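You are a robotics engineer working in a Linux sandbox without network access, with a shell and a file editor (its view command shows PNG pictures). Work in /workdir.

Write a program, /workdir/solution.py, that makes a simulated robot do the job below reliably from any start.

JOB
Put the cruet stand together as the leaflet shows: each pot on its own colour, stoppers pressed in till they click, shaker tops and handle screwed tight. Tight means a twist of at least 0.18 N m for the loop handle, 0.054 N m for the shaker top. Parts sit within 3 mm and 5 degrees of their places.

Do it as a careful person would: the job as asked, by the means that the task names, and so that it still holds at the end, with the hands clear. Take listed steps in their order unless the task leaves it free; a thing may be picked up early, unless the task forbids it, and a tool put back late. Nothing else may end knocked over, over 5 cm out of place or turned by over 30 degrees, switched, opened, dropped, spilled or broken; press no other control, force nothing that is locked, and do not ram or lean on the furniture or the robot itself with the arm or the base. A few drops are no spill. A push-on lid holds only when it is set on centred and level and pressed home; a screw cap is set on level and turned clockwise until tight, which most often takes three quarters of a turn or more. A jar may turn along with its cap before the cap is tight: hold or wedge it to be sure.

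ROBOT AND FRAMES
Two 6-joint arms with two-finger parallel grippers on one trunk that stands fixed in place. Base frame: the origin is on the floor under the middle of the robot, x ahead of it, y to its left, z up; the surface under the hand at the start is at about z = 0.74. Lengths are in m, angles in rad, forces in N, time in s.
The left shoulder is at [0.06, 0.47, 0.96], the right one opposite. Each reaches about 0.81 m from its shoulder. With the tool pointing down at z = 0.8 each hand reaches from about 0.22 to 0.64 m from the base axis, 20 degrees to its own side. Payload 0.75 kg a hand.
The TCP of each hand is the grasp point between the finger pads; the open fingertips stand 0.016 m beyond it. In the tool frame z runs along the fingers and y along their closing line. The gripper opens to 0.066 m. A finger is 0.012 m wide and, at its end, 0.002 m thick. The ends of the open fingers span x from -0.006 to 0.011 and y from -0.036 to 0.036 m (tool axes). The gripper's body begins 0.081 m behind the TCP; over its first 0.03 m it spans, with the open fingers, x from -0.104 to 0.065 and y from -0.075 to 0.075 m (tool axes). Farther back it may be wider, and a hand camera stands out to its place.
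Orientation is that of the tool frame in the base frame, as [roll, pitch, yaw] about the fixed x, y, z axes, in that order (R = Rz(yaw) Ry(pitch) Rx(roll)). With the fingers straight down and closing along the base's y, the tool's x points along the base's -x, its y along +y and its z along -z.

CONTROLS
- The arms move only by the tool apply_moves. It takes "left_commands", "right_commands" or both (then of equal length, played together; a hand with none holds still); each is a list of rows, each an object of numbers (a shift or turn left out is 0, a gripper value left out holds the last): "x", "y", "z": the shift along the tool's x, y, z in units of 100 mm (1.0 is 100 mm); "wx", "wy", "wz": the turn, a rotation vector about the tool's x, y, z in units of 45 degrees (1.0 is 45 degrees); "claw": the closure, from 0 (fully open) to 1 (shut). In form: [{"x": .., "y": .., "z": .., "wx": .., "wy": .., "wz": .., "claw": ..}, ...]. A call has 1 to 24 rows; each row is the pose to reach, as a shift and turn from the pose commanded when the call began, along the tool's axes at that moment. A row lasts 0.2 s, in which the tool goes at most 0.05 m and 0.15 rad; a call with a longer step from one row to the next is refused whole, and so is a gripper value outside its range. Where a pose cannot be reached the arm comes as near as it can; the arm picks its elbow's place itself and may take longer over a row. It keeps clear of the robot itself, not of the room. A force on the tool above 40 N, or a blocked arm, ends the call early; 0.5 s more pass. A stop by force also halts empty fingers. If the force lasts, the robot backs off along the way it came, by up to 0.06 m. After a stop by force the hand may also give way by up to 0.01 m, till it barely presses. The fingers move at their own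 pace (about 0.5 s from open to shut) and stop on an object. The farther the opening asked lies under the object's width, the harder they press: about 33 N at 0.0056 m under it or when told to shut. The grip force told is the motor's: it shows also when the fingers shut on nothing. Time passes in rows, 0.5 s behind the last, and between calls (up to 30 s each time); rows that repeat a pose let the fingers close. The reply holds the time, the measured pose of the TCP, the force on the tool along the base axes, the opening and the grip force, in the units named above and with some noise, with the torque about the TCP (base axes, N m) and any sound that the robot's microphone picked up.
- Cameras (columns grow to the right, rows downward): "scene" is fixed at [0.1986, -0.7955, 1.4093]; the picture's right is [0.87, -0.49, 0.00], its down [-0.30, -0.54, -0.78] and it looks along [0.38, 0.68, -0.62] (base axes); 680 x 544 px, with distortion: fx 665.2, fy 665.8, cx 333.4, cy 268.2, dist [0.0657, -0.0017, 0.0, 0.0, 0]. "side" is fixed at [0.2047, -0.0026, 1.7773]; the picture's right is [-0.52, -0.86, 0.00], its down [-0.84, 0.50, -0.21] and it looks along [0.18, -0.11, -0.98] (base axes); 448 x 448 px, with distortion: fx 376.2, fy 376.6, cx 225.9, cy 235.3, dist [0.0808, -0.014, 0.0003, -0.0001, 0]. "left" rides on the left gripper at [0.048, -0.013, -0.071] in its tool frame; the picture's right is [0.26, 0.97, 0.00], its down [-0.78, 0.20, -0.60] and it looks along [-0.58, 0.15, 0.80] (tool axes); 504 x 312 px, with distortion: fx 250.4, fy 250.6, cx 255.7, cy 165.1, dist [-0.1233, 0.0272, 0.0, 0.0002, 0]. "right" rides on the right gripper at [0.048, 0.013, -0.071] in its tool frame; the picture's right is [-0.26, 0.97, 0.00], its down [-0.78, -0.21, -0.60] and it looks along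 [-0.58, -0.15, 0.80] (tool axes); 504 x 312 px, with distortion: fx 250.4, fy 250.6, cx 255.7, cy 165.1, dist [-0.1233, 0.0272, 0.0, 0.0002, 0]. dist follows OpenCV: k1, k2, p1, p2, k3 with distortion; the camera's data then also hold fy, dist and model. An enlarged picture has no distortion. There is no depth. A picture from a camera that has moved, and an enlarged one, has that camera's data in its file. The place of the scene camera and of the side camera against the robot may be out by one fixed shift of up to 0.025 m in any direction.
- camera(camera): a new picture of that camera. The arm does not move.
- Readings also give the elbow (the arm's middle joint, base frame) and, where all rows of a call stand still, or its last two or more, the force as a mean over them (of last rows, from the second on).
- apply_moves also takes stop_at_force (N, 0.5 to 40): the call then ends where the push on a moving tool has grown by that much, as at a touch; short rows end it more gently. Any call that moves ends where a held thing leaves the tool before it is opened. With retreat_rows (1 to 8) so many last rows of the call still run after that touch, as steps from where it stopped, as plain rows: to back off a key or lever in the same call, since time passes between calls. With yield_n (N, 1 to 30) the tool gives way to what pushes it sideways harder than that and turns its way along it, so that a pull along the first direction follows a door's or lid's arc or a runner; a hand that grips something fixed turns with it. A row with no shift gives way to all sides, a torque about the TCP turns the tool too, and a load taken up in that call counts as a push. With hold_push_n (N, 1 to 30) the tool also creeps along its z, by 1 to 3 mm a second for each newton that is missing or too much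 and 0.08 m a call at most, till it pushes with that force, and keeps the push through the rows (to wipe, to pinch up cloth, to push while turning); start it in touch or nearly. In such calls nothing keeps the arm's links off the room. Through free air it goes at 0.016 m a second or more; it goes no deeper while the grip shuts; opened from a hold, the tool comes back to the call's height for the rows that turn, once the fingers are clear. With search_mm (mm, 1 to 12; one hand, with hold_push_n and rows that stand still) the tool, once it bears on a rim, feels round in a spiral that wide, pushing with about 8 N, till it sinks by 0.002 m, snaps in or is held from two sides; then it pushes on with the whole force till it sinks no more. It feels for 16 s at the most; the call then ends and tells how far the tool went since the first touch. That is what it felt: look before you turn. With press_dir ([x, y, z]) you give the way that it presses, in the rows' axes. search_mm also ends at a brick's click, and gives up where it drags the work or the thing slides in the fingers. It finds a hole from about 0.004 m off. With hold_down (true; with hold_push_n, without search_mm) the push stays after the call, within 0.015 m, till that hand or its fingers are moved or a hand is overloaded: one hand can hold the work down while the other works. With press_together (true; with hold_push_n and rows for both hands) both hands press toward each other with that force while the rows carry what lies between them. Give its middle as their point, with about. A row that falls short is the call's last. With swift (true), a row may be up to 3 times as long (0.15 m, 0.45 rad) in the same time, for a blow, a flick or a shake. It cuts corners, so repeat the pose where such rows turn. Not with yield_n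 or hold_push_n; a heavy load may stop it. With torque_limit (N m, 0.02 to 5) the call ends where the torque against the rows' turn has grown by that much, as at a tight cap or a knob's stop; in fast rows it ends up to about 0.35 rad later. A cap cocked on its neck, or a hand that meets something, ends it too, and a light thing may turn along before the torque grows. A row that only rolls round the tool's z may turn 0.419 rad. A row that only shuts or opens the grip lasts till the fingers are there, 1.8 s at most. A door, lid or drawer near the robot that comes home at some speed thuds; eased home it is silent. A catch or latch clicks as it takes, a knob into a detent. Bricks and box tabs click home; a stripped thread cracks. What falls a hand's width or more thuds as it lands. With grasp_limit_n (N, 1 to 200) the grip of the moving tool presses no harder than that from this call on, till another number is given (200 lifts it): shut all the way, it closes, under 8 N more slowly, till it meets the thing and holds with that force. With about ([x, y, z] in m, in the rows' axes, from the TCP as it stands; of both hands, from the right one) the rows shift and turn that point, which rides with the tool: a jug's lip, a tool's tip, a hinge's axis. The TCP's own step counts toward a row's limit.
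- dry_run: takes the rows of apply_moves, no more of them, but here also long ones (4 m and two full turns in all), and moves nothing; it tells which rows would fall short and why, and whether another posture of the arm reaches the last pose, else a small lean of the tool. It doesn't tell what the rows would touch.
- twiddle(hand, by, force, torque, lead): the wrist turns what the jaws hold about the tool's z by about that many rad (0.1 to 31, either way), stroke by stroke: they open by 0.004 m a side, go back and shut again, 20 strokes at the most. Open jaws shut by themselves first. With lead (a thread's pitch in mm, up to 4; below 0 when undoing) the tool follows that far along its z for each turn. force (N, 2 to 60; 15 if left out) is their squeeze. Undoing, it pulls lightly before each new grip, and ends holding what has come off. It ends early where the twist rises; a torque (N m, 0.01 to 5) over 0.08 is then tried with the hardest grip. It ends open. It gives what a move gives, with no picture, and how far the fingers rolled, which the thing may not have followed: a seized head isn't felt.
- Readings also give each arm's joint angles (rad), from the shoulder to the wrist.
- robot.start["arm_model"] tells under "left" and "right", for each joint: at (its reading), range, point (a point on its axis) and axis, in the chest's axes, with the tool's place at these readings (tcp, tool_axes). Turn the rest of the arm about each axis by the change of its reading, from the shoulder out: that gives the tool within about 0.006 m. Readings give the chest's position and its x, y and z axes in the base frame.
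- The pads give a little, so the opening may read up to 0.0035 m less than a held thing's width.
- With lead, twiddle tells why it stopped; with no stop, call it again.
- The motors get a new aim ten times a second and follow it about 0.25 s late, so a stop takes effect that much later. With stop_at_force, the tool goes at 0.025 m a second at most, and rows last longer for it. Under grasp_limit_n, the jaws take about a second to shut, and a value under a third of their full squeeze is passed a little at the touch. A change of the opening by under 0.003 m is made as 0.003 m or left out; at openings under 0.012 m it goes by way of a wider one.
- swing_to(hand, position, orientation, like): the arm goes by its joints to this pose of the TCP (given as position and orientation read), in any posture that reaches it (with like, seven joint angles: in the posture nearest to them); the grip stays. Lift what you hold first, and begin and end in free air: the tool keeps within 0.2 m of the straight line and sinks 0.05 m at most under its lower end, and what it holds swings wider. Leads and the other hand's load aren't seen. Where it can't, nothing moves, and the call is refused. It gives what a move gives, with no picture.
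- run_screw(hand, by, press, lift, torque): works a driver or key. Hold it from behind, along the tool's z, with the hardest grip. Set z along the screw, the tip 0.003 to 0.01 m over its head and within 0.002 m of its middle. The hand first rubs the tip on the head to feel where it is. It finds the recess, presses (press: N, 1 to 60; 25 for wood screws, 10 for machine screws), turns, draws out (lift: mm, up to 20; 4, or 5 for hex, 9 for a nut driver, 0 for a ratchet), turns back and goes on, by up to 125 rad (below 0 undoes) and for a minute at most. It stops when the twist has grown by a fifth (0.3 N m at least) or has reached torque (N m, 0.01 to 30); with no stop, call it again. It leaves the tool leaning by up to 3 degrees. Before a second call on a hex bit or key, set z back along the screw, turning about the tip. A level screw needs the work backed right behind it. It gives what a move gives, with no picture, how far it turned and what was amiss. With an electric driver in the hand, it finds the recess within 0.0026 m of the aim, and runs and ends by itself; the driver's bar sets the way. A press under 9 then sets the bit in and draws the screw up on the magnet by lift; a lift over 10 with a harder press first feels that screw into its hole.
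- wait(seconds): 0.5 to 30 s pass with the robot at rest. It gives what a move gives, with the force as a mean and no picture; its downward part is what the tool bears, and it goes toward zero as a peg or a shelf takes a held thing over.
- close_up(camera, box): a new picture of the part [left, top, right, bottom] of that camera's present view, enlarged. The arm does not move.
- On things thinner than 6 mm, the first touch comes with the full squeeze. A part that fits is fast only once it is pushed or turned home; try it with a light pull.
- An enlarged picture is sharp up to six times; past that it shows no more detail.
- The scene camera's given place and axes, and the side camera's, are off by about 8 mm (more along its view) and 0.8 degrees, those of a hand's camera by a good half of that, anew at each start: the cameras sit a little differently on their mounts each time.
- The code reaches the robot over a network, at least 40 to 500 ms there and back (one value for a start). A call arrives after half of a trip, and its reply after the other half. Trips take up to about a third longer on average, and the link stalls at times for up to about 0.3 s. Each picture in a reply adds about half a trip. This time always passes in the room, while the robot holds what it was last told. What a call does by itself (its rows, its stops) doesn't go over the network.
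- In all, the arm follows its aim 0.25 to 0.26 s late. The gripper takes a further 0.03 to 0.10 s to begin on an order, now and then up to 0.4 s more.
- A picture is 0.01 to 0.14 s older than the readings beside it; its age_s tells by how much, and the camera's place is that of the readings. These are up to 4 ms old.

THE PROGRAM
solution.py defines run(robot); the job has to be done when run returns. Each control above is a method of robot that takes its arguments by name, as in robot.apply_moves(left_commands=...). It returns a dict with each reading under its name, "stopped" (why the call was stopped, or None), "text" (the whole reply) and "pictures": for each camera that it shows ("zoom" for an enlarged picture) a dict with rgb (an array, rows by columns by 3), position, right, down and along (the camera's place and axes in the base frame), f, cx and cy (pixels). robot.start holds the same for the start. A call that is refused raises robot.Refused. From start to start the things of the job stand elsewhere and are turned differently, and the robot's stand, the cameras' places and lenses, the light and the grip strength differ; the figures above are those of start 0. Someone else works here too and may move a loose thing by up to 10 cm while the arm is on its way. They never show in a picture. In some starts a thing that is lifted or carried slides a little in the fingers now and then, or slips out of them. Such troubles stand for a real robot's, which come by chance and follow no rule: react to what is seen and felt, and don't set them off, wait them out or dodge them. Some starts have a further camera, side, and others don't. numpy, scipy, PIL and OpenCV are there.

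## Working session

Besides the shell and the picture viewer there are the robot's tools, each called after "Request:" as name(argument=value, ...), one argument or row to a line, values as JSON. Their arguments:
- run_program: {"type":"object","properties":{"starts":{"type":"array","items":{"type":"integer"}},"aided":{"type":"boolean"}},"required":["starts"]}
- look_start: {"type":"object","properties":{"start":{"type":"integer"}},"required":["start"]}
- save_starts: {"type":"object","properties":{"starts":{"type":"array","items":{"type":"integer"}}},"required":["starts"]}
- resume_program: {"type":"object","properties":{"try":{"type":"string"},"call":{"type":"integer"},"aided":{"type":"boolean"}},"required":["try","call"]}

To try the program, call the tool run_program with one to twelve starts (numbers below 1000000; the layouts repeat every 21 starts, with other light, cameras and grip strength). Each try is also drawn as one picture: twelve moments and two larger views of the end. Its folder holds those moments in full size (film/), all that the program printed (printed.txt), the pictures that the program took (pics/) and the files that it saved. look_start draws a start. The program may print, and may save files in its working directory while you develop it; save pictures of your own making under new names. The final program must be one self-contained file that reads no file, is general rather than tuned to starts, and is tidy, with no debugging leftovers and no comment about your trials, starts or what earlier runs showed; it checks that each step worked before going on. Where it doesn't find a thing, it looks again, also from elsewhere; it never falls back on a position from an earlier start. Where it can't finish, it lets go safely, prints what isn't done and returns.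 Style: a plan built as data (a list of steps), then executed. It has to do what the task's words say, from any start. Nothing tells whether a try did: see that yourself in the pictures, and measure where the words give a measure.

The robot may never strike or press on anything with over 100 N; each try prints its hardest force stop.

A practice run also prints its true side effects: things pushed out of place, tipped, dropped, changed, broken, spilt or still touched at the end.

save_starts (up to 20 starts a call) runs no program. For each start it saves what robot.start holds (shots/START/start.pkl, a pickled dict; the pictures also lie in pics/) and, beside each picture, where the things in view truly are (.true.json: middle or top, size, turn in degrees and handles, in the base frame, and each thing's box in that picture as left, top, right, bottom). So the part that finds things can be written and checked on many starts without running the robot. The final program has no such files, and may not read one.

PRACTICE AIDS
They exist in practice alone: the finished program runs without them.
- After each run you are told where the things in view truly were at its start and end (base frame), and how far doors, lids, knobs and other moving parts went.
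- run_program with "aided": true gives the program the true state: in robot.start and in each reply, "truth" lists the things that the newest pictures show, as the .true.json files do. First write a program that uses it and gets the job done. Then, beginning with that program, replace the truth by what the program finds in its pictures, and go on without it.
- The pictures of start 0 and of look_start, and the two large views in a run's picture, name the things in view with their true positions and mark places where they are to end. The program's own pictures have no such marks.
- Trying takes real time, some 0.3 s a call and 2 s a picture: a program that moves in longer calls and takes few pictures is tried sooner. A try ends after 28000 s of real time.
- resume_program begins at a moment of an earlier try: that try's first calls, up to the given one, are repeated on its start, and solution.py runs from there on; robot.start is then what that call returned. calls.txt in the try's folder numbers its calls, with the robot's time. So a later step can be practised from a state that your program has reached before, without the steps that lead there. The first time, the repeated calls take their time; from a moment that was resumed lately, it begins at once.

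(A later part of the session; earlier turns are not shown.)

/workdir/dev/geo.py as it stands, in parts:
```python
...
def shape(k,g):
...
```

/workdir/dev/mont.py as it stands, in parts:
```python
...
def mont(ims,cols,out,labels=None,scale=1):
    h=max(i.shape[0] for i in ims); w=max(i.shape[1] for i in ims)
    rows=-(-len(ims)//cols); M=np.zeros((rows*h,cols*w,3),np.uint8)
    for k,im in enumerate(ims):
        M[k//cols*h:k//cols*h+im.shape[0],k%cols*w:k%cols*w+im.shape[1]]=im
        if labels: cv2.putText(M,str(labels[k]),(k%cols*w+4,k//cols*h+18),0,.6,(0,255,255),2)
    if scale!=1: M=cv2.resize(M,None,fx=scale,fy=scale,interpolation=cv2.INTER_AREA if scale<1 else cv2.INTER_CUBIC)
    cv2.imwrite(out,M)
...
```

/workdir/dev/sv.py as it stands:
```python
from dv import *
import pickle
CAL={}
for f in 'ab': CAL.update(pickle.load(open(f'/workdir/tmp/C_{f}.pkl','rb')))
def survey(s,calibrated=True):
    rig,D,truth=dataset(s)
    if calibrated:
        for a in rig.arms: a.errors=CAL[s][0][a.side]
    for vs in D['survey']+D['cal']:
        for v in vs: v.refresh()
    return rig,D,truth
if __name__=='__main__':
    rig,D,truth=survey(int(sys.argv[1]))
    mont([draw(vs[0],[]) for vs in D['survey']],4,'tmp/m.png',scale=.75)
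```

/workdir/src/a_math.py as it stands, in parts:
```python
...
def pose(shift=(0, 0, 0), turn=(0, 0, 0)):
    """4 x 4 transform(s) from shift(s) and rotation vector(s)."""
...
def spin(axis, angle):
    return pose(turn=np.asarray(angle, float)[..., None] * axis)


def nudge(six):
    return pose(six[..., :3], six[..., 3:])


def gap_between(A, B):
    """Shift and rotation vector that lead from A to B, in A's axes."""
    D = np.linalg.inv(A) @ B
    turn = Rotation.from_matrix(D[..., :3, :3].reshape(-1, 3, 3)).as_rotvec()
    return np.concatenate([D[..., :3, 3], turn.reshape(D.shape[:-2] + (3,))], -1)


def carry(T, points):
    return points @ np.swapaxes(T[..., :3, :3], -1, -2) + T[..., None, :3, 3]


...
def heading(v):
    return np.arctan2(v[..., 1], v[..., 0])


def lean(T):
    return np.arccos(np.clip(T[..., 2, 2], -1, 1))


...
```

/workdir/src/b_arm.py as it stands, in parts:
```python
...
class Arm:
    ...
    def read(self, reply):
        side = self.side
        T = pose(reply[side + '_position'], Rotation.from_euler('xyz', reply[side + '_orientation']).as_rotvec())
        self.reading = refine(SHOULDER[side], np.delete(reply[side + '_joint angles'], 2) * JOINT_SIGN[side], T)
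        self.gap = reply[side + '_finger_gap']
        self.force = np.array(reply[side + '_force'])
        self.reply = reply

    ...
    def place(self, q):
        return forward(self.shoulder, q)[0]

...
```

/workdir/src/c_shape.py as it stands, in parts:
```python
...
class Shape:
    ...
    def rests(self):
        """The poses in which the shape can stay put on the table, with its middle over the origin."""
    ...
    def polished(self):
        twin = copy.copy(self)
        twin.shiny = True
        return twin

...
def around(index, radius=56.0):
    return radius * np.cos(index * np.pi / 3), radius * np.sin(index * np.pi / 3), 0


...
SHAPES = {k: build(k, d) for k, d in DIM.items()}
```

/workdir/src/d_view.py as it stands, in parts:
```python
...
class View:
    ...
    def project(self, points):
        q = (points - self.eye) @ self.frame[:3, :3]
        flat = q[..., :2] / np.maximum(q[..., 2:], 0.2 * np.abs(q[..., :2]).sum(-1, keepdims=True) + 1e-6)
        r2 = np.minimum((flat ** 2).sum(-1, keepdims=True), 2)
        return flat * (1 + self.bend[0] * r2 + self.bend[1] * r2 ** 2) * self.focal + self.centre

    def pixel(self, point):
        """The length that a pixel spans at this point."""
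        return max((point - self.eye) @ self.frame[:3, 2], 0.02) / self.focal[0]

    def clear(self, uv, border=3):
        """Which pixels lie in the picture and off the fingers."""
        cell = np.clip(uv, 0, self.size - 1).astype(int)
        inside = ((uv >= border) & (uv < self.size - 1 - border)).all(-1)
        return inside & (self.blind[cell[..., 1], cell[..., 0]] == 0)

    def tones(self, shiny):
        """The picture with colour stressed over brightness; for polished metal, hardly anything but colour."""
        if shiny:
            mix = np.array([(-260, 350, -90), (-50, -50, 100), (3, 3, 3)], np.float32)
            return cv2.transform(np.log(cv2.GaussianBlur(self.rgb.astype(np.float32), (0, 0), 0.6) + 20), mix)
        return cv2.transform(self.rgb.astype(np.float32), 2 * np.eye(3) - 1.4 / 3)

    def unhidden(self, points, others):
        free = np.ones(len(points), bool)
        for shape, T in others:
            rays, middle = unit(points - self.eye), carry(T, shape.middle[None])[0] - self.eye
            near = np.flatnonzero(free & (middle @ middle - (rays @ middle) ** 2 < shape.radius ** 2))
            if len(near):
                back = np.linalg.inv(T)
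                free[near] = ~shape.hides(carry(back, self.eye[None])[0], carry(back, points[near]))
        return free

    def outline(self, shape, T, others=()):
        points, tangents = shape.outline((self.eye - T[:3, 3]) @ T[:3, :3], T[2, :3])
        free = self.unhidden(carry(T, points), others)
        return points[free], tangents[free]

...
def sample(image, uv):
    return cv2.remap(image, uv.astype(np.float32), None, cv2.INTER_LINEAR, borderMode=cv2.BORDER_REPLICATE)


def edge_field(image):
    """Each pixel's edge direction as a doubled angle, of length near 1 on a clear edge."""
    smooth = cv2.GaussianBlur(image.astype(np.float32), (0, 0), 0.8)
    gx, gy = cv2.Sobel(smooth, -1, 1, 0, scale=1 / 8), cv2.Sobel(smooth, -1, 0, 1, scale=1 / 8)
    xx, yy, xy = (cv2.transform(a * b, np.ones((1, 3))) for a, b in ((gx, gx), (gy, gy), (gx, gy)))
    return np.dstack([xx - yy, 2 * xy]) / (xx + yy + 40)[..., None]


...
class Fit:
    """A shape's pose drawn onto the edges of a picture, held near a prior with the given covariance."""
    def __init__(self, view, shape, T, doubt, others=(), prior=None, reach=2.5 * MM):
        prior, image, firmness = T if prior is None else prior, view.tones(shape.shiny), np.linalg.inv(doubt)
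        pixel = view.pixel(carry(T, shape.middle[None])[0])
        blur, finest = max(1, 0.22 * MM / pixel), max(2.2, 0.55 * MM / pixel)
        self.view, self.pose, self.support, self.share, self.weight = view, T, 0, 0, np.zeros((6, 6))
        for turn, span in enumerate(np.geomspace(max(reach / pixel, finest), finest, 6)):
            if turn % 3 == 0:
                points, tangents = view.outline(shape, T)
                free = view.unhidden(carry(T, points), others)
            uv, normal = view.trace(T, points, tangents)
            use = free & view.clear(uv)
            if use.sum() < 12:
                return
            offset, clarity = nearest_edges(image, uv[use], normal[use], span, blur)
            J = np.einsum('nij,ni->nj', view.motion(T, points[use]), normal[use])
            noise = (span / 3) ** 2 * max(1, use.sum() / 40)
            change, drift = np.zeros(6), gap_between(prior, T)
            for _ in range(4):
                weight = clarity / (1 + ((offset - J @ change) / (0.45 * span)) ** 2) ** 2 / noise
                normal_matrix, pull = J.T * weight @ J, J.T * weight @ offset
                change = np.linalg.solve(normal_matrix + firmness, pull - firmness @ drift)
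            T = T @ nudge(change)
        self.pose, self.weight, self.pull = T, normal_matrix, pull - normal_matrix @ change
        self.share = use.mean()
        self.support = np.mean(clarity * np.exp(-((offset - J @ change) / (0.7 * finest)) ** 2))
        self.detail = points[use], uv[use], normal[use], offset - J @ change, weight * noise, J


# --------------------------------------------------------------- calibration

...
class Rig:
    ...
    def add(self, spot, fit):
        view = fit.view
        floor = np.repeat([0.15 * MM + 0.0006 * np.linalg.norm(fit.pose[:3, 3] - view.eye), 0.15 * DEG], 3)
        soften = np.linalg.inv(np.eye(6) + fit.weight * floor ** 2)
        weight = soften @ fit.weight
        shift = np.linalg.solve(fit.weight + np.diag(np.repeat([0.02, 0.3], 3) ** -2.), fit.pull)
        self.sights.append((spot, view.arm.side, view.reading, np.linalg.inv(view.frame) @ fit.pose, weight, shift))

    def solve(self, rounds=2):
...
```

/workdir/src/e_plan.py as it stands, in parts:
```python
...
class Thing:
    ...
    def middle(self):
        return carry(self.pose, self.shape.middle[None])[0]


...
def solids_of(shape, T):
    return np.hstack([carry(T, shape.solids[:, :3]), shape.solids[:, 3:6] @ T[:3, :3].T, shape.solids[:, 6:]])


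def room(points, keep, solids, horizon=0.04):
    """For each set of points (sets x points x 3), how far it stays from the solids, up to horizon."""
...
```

View /workdir/tmp/m.png

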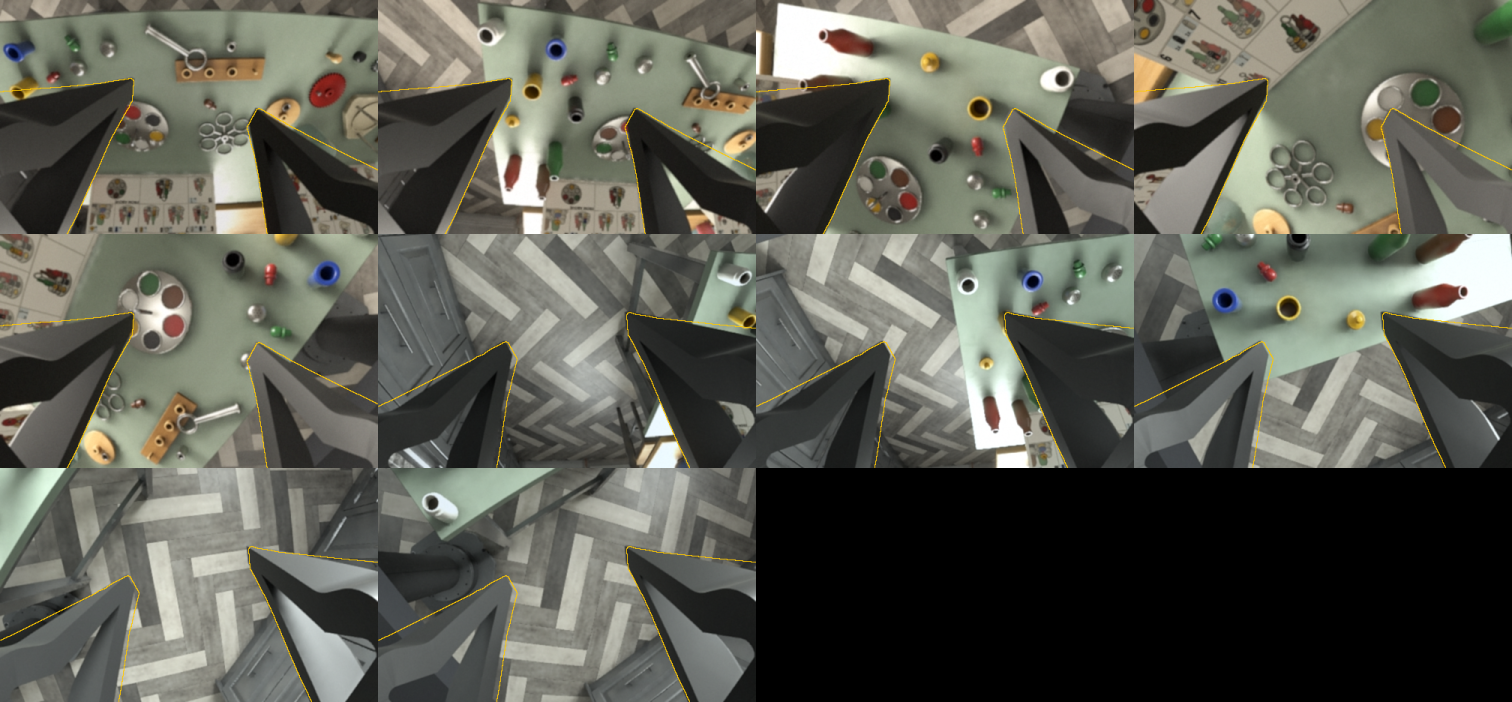

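```bash
cd /workdir && cat > dev/at0.py <<'E'
from sv import *
CELL=1.5*MM; X=np.arange(.17,.9,CELL); Y=np.arange(-.62,.72,CELL)
def bird(views,h,cell=CELL):
    G=np.stack(np.meshgrid(X,Y,TABLE+h,indexing='ij'),-1)[:,:,0]; tot=np.zeros(G.shape,np.float32); W=np.zeros(G.shape[:2],np.float32)
    for v in views:
        uv=v.project(G); d=np.linalg.norm(G-v.eye,axis=2); w=v.clear(uv)*((v.eye[2]-TABLE-h)/d**2)**4*(((G-v.eye)@v.frame[:3,2])>.05)
        tot+=sample(v.rgb.astype(np.float32),uv)*w[...,None]; W+=w
    return (tot/(W[...,None]+1e-3)).astype(np.uint8)[::-1,::-1,::-1].copy()
ims=[]
for s in map(int,sys.argv[1:]):
    rig,D,truth=survey(s); ims.append(bird([v for vs in D['survey'] for v in vs[1:3]],0))
mont(ims,3,'tmp/m.png',[int(s)%21 for s in sys.argv[1:]],scale=.58)
E
OMP_NUM_THREADS=1 python3 dev/at0.py 21 22 23 24 25 26 27 28 29 30 31 32
```

```text
(no output)
```

View /workdir/tmp/m.png

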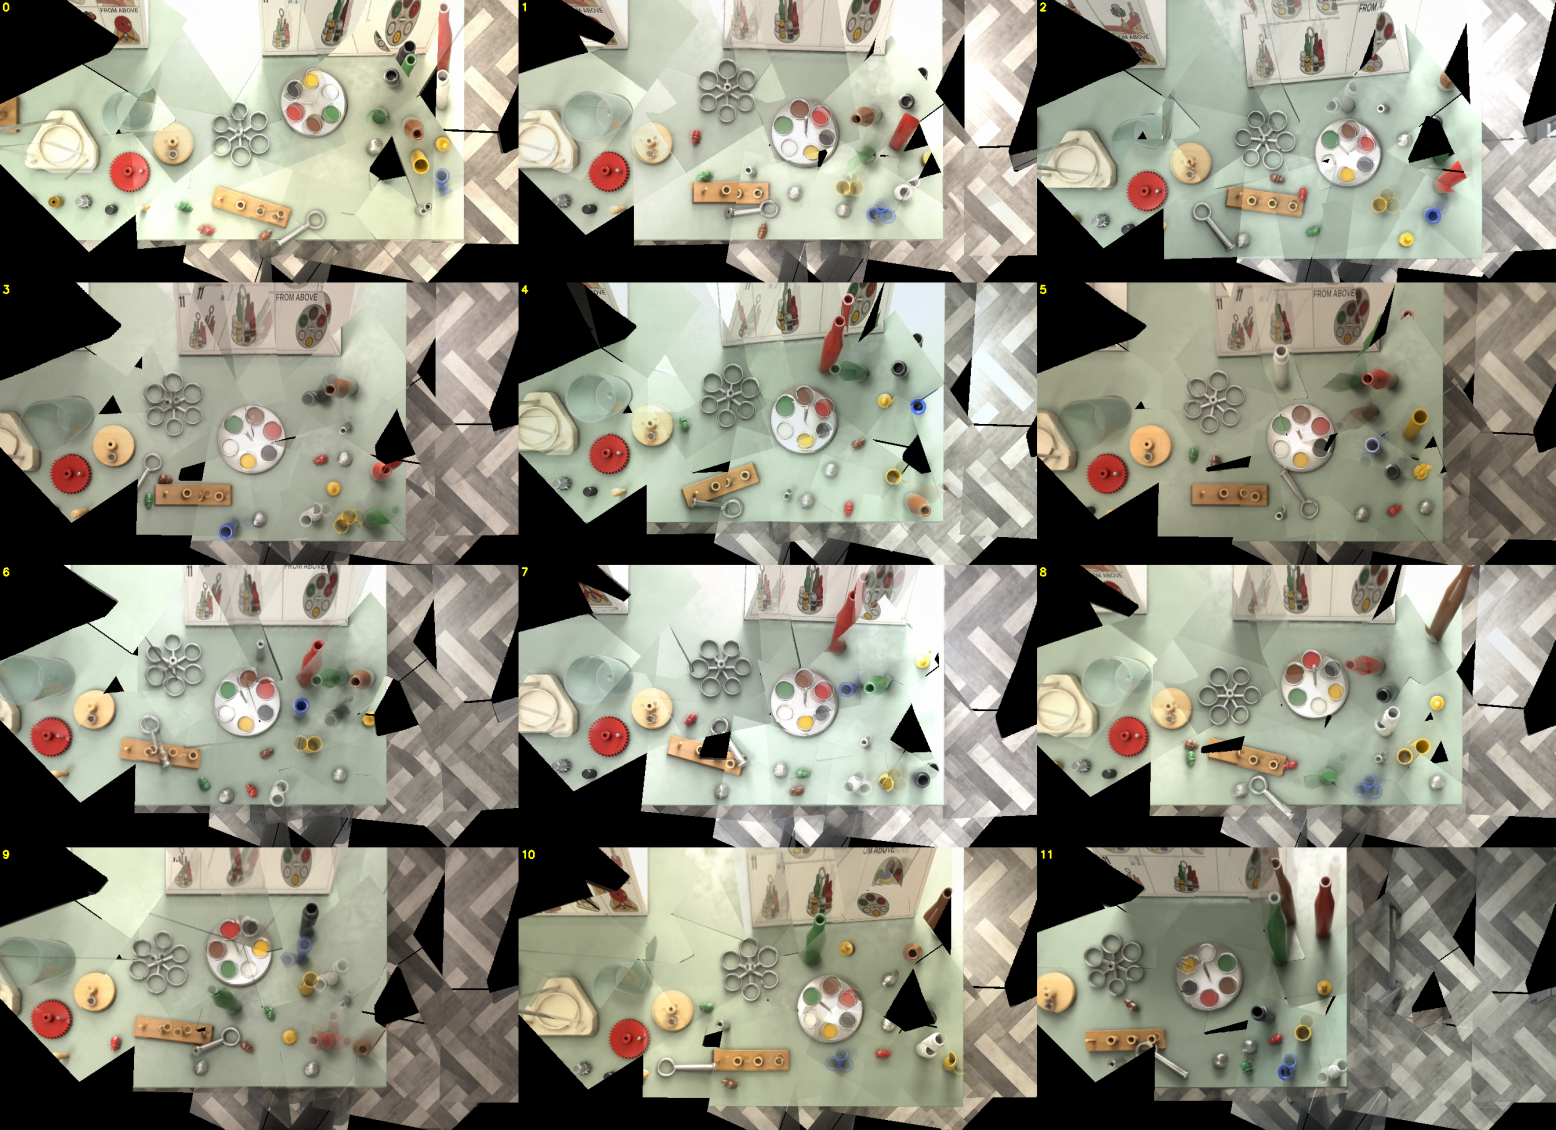

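```bash
cd /workdir
cat > dev/col.py <<'E'
from sv import *; import xp
def tint(views,P):
    C=[];W=[]
    for v in views:
        if not hasattr(v,'soft'): v.soft=np.log(cv2.GaussianBlur(v.rgb.astype(np.float32),(0,0),v.focal[0]/160)+12); v.level=np.median(v.soft[...,1][v.blind==0])
        uv=v.project(P); c=sample(v.soft,uv[None])[0]; d=np.linalg.norm(P-v.eye,axis=1)
        C.append(np.stack([c[:,0]-c[:,1],c[:,2]-c[:,1],c[:,1]-v.level],1)); W.append(v.clear(uv,5)*((v.eye[2]-P[:,2])/d**2)**2)
    C,W=np.array(C),np.array(W); return (C*W[...,None]).sum(0)/(W.sum(0)[:,None]+1e-9),(W>0).sum(0)
COL={n:c for n,k,c in KIT} if 0 else {n:c for n,k,c in xp.KIT}
out={}
for s in range(21,42):
    rig,D,truth=survey(s); views=[v for vs in D['survey'] for v in vs[:3]]
    for t in truth:
        n=xp.NAMES.get(t['name'],t['name'])
        if n not in COL: continue
        if n=='base':
            T=CAL[s][1]['base']; c,k=tint(views,carry(T,np.array([np.add(around(i),(0,0,14)) for i in range(6)])*MM))
            for w,x in zip(WELLS,c): out.setdefault('well '+w,[]).append(x)
            c,k=tint(views,carry(T,np.array([around(i,105) for i in range(6)])*MM)); out.setdefault('table',[]).append(np.median(c,0)); continue
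        c,k=tint(views,np.array([t['centre']])); out.setdefault(n,[]).append(c[0])
        if k[0]<2: print(s,n,'views',k[0])
for n,c in out.items(): c=np.array(c); print('%-16s'%n,np.median(c,0),'min',c.min(0),'max',c.max(0))
E
OMP_NUM_THREADS=1 python3 dev/col.py
```

```text
well brown       [ 0.28 -0.17 -0.51] min [ 0.17 -0.27 -0.62] max [ 0.36 -0.1  -0.16]
well green       [-0.26 -0.28 -0.1 ] min [-0.34 -0.44 -0.36] max [-0.16 -0.21 -0.  ]
well white       [ 0.01 -0.03  0.33] min [-0.03 -0.11  0.21] max [ 0.05 -0.    0.39]
well yellow      [ 0.18 -0.71  0.12] min [ 0.09 -0.96 -0.08] max [ 0.24 -0.51  0.17]
well black       [ 0.02 -0.03 -0.62] min [-0.02 -0.08 -0.82] max [ 0.06  0.05 -0.3 ]
well red         [ 0.75 -0.07 -0.64] min [ 0.49 -0.13 -0.95] max [ 0.97 -0.01 -0.25]
table            [-0.05 -0.12  0.02] min [-0.09 -0.18 -0.08] max [-0.01 -0.05  0.07]
collar           [-0.   -0.08 -0.24] min [-0.04 -0.13 -0.68] max [ 0.04 -0.02  0.13]
gallery          [ 0.01 -0.06 -0.14] min [-0.03 -0.09 -0.33] max [ 0.05 -0.02 -0.01]
oil cruet        [-0.38 -0.45 -0.45] min [-0.48 -0.56 -0.73] max [-0.24 -0.24 -0.17]
vinegar cruet    [ 0.34 -0.27 -0.81] min [ 0.19 -0.41 -1.45] max [ 0.41 -0.19 -0.42]
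sauce cruet      [ 0.89 -0.16 -0.97] min [ 0.65 -0.24 -1.09] max [ 1.03 -0.08 -0.44]
salt shaker      [ 0.02 -0.06 -0.08] min [-0.02 -0.13 -0.58] max [ 0.19 -0.    0.23]
crock            [ 0.22 -0.74 -0.62] min [ 0.11 -1.02 -0.96] max [ 0.29 -0.26 -0.2 ]
liner            [-0.13  0.44 -0.97] min [-0.2  0.1 -1.8] max [-0.06  0.58 -0.55]
lid              [ 0.2  -0.87  0.02] min [ 0.05 -1.03 -0.28] max [ 0.28 -0.51  0.12]
pepper shaker    [ 0.   -0.06 -1.08] min [-0.06 -0.11 -1.62] max [ 0.06  0.03 -0.77]
handle           [ 0.02 -0.05  0.06] min [-0.02 -0.11 -0.11] max [ 0.06 -0.01  0.36]
oil stopper      [-0.29 -0.34 -0.22] min [-0.39 -0.4  -0.42] max [-0.24 -0.26  0.02]
vinegar stopper  [ 0.3  -0.2  -0.52] min [ 0.2  -0.27 -0.68] max [ 0.35 -0.11 -0.26]
sauce stopper    [ 0.71 -0.08 -0.69] min [ 0.53 -0.17 -0.86] max [ 0.96  0.01 -0.39]
first top        [ 0.02 -0.05  0.08] min [-0.02 -0.1  -0.06] max [ 0.09 -0.01  0.2 ]
```

```bash
cd /workdir && python3 - <<'E'
p='src/d_view.py'; s=open(p).read()
s=s.replace('''    def tones(self, shiny):
        """The picture with colour stressed over brightness; for polished metal, hardly anything but colour."""
''','''    @functools.lru_cache(40)
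    def tones(self, shiny):
        """The picture with colour stressed over brightness; for polished metal, hardly anything but colour."""
''')
s=s.replace('''    def unhidden(self, points, others):''','''    @functools.cached_property
    def tints(self):
        """A blurred, shrunk picture of red over green, blue over green, and brightness, as logarithms."""
        soft = np.log(cv2.GaussianBlur(self.rgb.astype(np.float32), (0, 0), self.focal[0] / 160) + 12)
        red, green, blue = cv2.split(soft)
        return np.dstack([red - green, blue - green, green - np.median(green[self.blind == 0])])

    def merit(self, points):
        """How well the points are seen: best from near by and from above, and not at all behind a finger."""
        rays = points - self.eye
        return self.clear(self.project(points), 5) * (rays[..., 2] / (rays ** 2).sum(-1)) ** 2 * self.focal[0] / 5e3

    def unhidden(self, points, others):''').replace("A blurred, shrunk picture","A blurred picture")
a=s.index('# --------------------------------------------------------------- calibration')
s=s[:a]+'''def triangulate(views, shape, T, doubt, others, reaches=(4 * MM, 2 * MM)):
    """The pose that suits several pictures at once, its covariance, and how well their edges support it."""
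    prior = T
    for reach in reaches:
        firmness = np.linalg.inv(doubt)
        pull = firmness @ gap_between(T, prior)
        for fit in [Fit(view, shape, T, doubt, others, prior, reach) for view in views]:
            soften = np.linalg.inv(np.eye(6) + fit.weight * np.repeat([0.6 * MM, 0.4 * DEG], 3) ** 2)
            firmness = firmness + soften @ fit.weight
            pull = pull + soften @ (fit.weight @ gap_between(T, fit.pose) + fit.pull)
        T = T @ nudge(np.linalg.solve(firmness, pull))
    checks = [Fit(view, shape, T, np.diag(np.repeat([0.5 * MM, 0.3 * DEG], 3) ** 2), others, None, MM) for view in views]
    shown = sum(fit.share for fit in checks)
    return T, np.linalg.inv(firmness), sum(fit.support * fit.share for fit in checks) / (shown + 0.2)


TINTS = {'green': (-0.32, -0.36, -0.25), 'brown': (0.31, -0.22, -0.6), 'red': (0.8, -0.1, -0.75),
         'yellow': (0.2, -0.78, -0.15), 'blue': (-0.13, 0.44, -0.9), 'white': (0.02, -0.05, 0.1),
         'black': (0.01, -0.05, -0.9), 'metal': (0.01, -0.06, 0), 'wood': (0.28, -0.42, -0.1)}


def tinted(views, points, colour):
    """How well the pictures agree (0 to 1) that these points lie in something of this colour."""
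    usual = np.array(TINTS[colour])
    firmness = np.linalg.inv(np.diag([0.07, 0.08, 0.3]) ** 2 + np.outer(usual, usual) * 0.3 ** 2)
    total, weight = 0, 0.02
    for view in views:
        off = sample(view.tints, view.project(points)[None])[0] - usual
        merit = view.merit(points)
        total, weight = total + merit * np.exp(-(off @ firmness * off).sum(1) / 8), weight + merit
    return total / weight


class Atlas:
    """Pictures laid together onto level planes, where the edges that truly lie at that height add up."""

    def __init__(self, views, cell=1.5 * MM):
        self.views, self.cell, self.layers = views, cell, {}
        coarse = [np.arange(low, high, 8 * cell) for low, high in ((0.17, 0.84), (-0.66, 0.72))]
        self.grid = np.stack(np.meshgrid(*coarse, TABLE, indexing='ij'), -1)[:, :, 0]
        self.corner = self.grid[0, 0] - (3.5 * cell, 3.5 * cell, 0)

    def layer(self, height, shiny):
        if (height, shiny) not in self.layers:
            total = np.zeros((8 * self.grid.shape[0], 8 * self.grid.shape[1], 3), np.float32)
            for view in self.views:
                points = self.grid + height * EZ
                merit = view.merit(points).astype(np.float32)
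                if merit.max() > 0.03:
                    part = ndimage.find_objects(ndimage.binary_dilation(merit > 0.03).astype(int))[0]
                    uv, merit = (cv2.resize(a[part], None, fx=8, fy=8) for a in (view.project(points), merit))
                    blur = 0.4 * self.cell / view.pixel(points[part].mean((0, 1)))
                    field = edge_field(sample(cv2.GaussianBlur(view.tones(shiny), (0, 0), blur), uv))
                    weight = (merit * view.clear(uv, 4))[..., None]
                    total[tuple(slice(8 * s.start, 8 * s.stop) for s in part)] += np.dstack([field * weight, weight])
            self.layers[height, shiny] = cv2.GaussianBlur(total[..., :2] / (total[..., 2:] + 0.15), (0, 0), 0.7)
        return self.layers[height, shiny]

    def peaks(self, shape, poses, count):
        """Shift each pose over the table; returns the best scores and poses, one for each place."""
        size, best, which = int(shape.radius / self.cell) + 2, -1, 0
        for index, T in enumerate(poses):
            points, tangents = shape.outline((10 * EZ - T[:3, 3]) @ T[:3, :3], T[2, :3])
            points, angle = carry(T, points), -2 * heading(tangents @ T[:3, :3].T)
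            cells, score = np.round(points[:, :2] / self.cell).astype(int) + size, 0
            steps = np.round(4 * np.log(points[:, 2].clip(6 * MM) + 0.012))
            for step in np.unique(steps):
                own, stencil = steps == step, np.zeros((2 * size + 1, 2 * size + 1, 2), np.float32)
                np.add.at(stencil, tuple(cells[own].T), np.stack([np.cos(angle[own]), np.sin(angle[own])], 1))
                if own.mean() > 0.08:
                    field = self.layer(round(points[own, 2].mean() / 0.004) * 0.004, shape.shiny)
                    field = cv2.copyMakeBorder(field, *[size] * 4, cv2.BORDER_CONSTANT)
                    score = score + cv2.matchTemplate(field, stencil, cv2.TM_CCORR) / len(points)
            best, which = np.maximum(best, score), np.where(score > best, index, which)
        cells = np.argwhere(best == cv2.dilate(best, np.ones((9, 9))))
        cells = cells[np.argsort(-best[tuple(cells.T)])[:count]]
        shifts = self.corner + np.pad(cells * self.cell, ((0, 0), (0, 1)))
        return best[tuple(cells.T)], pose(shifts) @ np.array(poses)[which[tuple(cells.T)]]


'''+s[a:]
s=s.replace("        self.view, self.pose, self.support, self.share, self.weight = view, T, 0, 0, np.zeros((6, 6))","        self.view, self.pose, self.support, self.share = view, T, 0, 0\n        self.weight, self.pull = np.zeros((6, 6)), np.zeros(6)")
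open(p,'w').write(s)
E
cat > dev/det0.py <<'E'
from sv import *; import xp,time
PICK={'w':[0],'t2':[1,3],'w2':[0,1,3],'t4':[1,2,3,4]}[sys.argv[1]]
for s in map(int,sys.argv[2:]):
    rig,D,truth=survey(s); views=[vs[i] for vs in D['survey'] for i in PICK]; t0=time.time(); A=Atlas(views); out=[]; cache={}
    for n,k,c in xp.KIT[1:-1]:
        ts=[t for t in truth if xp.NAMES.get(t['name'],t['name'])==n]
        if not ts: continue
        sh=SHAPES[k].polished() if k=='handle' else SHAPES[k]
        if k not in cache:
            R=sh.rests(); R=[r for r in R if lean(r)>.3][:1] if k in('stopper','handle') else R[:1]
            yaws=np.arange(24)*15*DEG if k=='stopper' else np.arange(72)*5*DEG if k=='handle' else np.arange(12)*5*DEG if k=='gallery' else [0]
            cache[k]=A.peaks(sh,[spin(EZ,y)@R[0] for y in yaws],150)
        sc,T=cache[k]; mid=carry(T,sh.middle[None])[:,0]; m=sc*tinted(views,mid,c); o=np.argsort(-m)
        d=np.min([np.linalg.norm((mid[o]-t['centre'])[:,:2],axis=1) for t in ts],0); r=np.flatnonzero(d<.008)
        out.append('%s:%s'%(n[:3]+n.split()[-1][0],'MISS' if not len(r) else '#%d %.2f/%.2f(%.2f)'%(r[0],sc[o][r[0]],m[o][r[0]],m[o][d>.02][0])))
    print(s,'%.0fs'%(time.time()-t0),len(A.layers),' '.join(out))
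E
OMP_NUM_THREADS=1 python3 dev/det0.py w2 21 23 27 32 & OMP_NUM_THREADS=1 python3 dev/det0.py w 21 23 27 32 > tmp/o.txt; wait; cat tmp/o.txt
```

```text
21 16s 15 colc:#0 0.60/0.41(0.31) galg:#0 0.44/0.42(0.36) oilc:#0 0.50/0.20(0.16) vinc:#0 0.60/0.45(0.24) sauc:#0 0.49/0.33(0.27) oils:#0 0.25/0.23(0.16) vins:#0 0.30/0.27(0.25) saus:#1 0.26/0.24(0.22) sals:#0 0.50/0.45(0.35) peps:#0 0.57/0.48(0.28) firt:#4 0.37/0.34(0.42) croc:#0 0.76/0.45(0.30) linl:#0 0.76/0.58(0.10) lidl:#0 0.62/0.52(0.40) hanh:#14 0.25/0.24(0.34)
23 15s 15 colc:#0 0.66/0.53(0.32) galg:#1 0.48/0.43(0.44) oilc:#0 0.42/0.32(0.27) vinc:#0 0.65/0.57(0.26) sauc:#0 0.59/0.51(0.21) oils:#0 0.30/0.27(0.17) vins:#0 0.34/0.31(0.21) saus:#0 0.26/0.23(0.20) sals:#0 0.48/0.46(0.32) peps:#2 0.37/0.29(0.32) firt:#1 0.35/0.33(0.35) croc:#1 0.86/0.39(0.39) linl:#0 0.78/0.53(0.14) lidl:#1 0.68/0.42(0.51) hanh:#19 0.27/0.25(0.32)
27 15s 15 colc:#0 0.49/0.44(0.34) galg:#1 0.38/0.26(0.45) oilc:#0 0.45/0.34(0.18) vinc:#0 0.63/0.58(0.21) sauc:#0 0.54/0.48(0.25) oils:MISS vins:#0 0.29/0.28(0.20) saus:#0 0.38/0.33(0.17) sals:#4 0.64/0.30(0.34) peps:#1 0.57/0.52(0.53) firt:#3 0.39/0.36(0.40) croc:#2 0.85/0.24(0.44) linl:#0 0.85/0.80(0.18) lidl:#0 0.67/0.59(0.49) hanh:#70 0.17/0.16(0.34)
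32 13s 15 colc:#0 0.42/0.33(0.20) galg:#1 0.28/0.24(0.30) oilc:#1 0.20/0.15(0.17) vinc:#0 0.28/0.22(0.19) sauc:#0 0.49/0.36(0.26) oils:#0 0.26/0.24(0.13) vins:#6 0.17/0.14(0.19) saus:#0 0.28/0.26(0.17) sals:#0 0.54/0.35(0.24) peps:#0 0.50/0.42(0.31) firt:#3 0.28/0.25(0.27) croc:#1 0.86/0.28(0.60) linl:#0 0.85/0.44(0.12) lidl:#0 0.66/0.61(0.39) hanh:#32 0.25/0.20(0.33)
21 13s 15 colc:#0 0.52/0.38(0.27) galg:#0 0.38/0.36(0.27) oilc:#0 0.43/0.22(0.12) vinc:#0 0.60/0.45(0.21) sauc:#0 0.43/0.29(0.20) oils:#0 0.24/0.23(0.13) vins:#0 0.26/0.24(0.18) saus:#0 0.27/0.24(0.17) sals:#0 0.50/0.45(0.29) peps:#0 0.49/0.41(0.16) firt:#3 0.32/0.28(0.33) croc:#0 0.73/0.35(0.30) linl:#0 0.68/0.54(0.09) lidl:#0 0.62/0.53(0.30) hanh:#29 0.21/0.20(0.31)
23 13s 15 colc:#0 0.58/0.48(0.27) galg:#0 0.42/0.40(0.39) oilc:#0 0.42/0.32(0.20) vinc:#0 0.58/0.50(0.21) sauc:#0 0.54/0.47(0.17) oils:#0 0.27/0.25(0.15) vins:#0 0.30/0.28(0.18) saus:#0 0.26/0.22(0.16) sals:#0 0.33/0.30(0.23) peps:#0 0.35/0.28(0.22) firt:#1 0.34/0.32(0.32) croc:#1 0.80/0.37(0.42) linl:#0 0.72/0.38(0.10) lidl:#1 0.57/0.36(0.46) hanh:#27 0.22/0.20(0.31)
27 13s 15 colc:#0 0.37/0.32(0.28) galg:#1 0.31/0.24(0.42) oilc:#0 0.41/0.33(0.18) vinc:#0 0.57/0.50(0.18) sauc:#0 0.44/0.38(0.17) oils:MISS vins:#0 0.25/0.24(0.17) saus:#0 0.33/0.29(0.16) sals:#0 0.59/0.29(0.27) peps:#1 0.51/0.47(0.49) firt:#1 0.36/0.34(0.35) croc:#2 0.79/0.17(0.34) linl:#0 0.78/0.74(0.17) lidl:#0 0.60/0.50(0.45) hanh:#80 0.15/0.13(0.30)
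32 12s 15 colc:#0 0.29/0.24(0.19) galg:#0 0.28/0.24(0.23) oilc:#0 0.16/0.14(0.12) vinc:#1 0.21/0.16(0.17) sauc:#0 0.38/0.28(0.17) oils:#0 0.22/0.20(0.12) vins:#0 0.17/0.14(0.13) saus:#0 0.24/0.22(0.15) sals:#0 0.51/0.33(0.19) peps:#0 0.45/0.40(0.22) firt:#2 0.23/0.20(0.22) croc:#2 0.81/0.21(0.48) linl:#0 0.80/0.44(0.09) lidl:#0 0.58/0.47(0.36) hanh:#46 0.18/0.15(0.30)
```

```bash
cd /workdir && cat > dev/det1.py <<'E'
from sv import *; import xp,time
from e_plan import *
for s in map(int,sys.argv[2:]):
    rig,D,truth=survey(s); views=[vs[i] for vs in D['survey'] for i in [0,1,3]]; t0=time.time(); A=Atlas(views,float(sys.argv[1])*MM); out=[]
    t=[t for t in truth if t['name']=='loop handle'][0]; sh=SHAPES['handle']; R=[r for r in sh.rests() if lean(r)>.3][0]
    solids=np.vstack([solids_of(SHAPES[xp.KINDS[xp.NAMES.get(n.rstrip('0123456789'),n.rstrip('0123456789'))]],T) for n,T in CAL[s][1].items()])
    for shape in (sh,sh.polished()):
        sc,T=A.peaks(shape,[spin(EZ,y)@R for y in np.arange(90)*4*DEG],300); mid=carry(T,sh.middle[None])[:,0]
        ok=room(carry(T,sh.skin),0,solids)>-.003
        m=sc*ok*tinted(views,carry(T,np.array([[0,0,.03],[0,0,.06],[0,0,.09]])).reshape(-1,3),'metal').reshape(-1,3).mean(1); o=np.argsort(-m)
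        d=np.linalg.norm((mid[o]-t['centre'])[:,:2],axis=1); r=np.flatnonzero(d<.012)
        out.append('MISS' if not len(r) else '#%d %.2f/%.2f(%.2f at %s)'%(r[0],sc[o][r[0]],m[o][r[0]],m[o][d>.02][0],mid[o][d>.02][0][:2]))
    print(s,'%.0fs'%(time.time()-t0),out)
E
OMP_NUM_THREADS=1 python3 dev/det1.py 2 21 23 25 27 30 32 36 & OMP_NUM_THREADS=1 python3 dev/det1.py 3 21 23 25 27 30 32 36 > tmp/o.txt; wait; cat tmp/o.txt
```

```text
21 9s ['#0 0.49/0.47(0.25 at [0.49 0.14])', '#0 0.28/0.26(0.19 at [ 0.48 -0.41])']
23 10s ['#0 0.48/0.44(0.25 at [ 0.33 -0.25])', '#0 0.31/0.28(0.19 at [0.4  0.07])']
25 9s ['#0 0.47/0.40(0.23 at [ 0.35 -0.26])', '#0 0.35/0.30(0.17 at [ 0.35 -0.26])']
27 9s ['#0 0.35/0.30(0.29 at [ 0.49 -0.19])', '#11 0.20/0.17(0.20 at [ 0.5  -0.02])']
30 9s ['#0 0.43/0.38(0.32 at [ 0.45 -0.01])', '#0 0.28/0.25(0.25 at [ 0.45 -0.01])']
32 10s ['#0 0.45/0.38(0.23 at [ 0.58 -0.02])', '#0 0.29/0.24(0.21 at [0.4  0.07])']
36 10s ['#0 0.43/0.39(0.24 at [ 0.44 -0.38])', '#0 0.29/0.27(0.16 at [ 0.4  -0.32])']
21 5s ['#0 0.47/0.45(0.28 at [ 0.49 -0.45])', '#0 0.27/0.26(0.21 at [ 0.48 -0.43])']
23 6s ['#0 0.46/0.43(0.29 at [ 0.25 -0.27])', '#0 0.31/0.29(0.22 at [ 0.26 -0.19])']
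25 6s ['#0 0.44/0.38(0.26 at [ 0.64 -0.21])', '#0 0.34/0.29(0.20 at [ 0.62 -0.19])']
27 5s ['#2 0.33/0.30(0.33 at [ 0.49 -0.19])', '#11 0.21/0.18(0.24 at [ 0.45 -0.25])']
30 5s ['#0 0.41/0.36(0.36 at [ 0.45 -0.01])', '#5 0.28/0.25(0.29 at [ 0.45 -0.  ])']
32 5s ['#0 0.43/0.36(0.27 at [ 0.58 -0.02])', '#0 0.28/0.23(0.23 at [0.4  0.07])']
36 5s ['#0 0.43/0.35(0.27 at [ 0.44 -0.38])', '#0 0.31/0.28(0.19 at [ 0.39 -0.32])']
```

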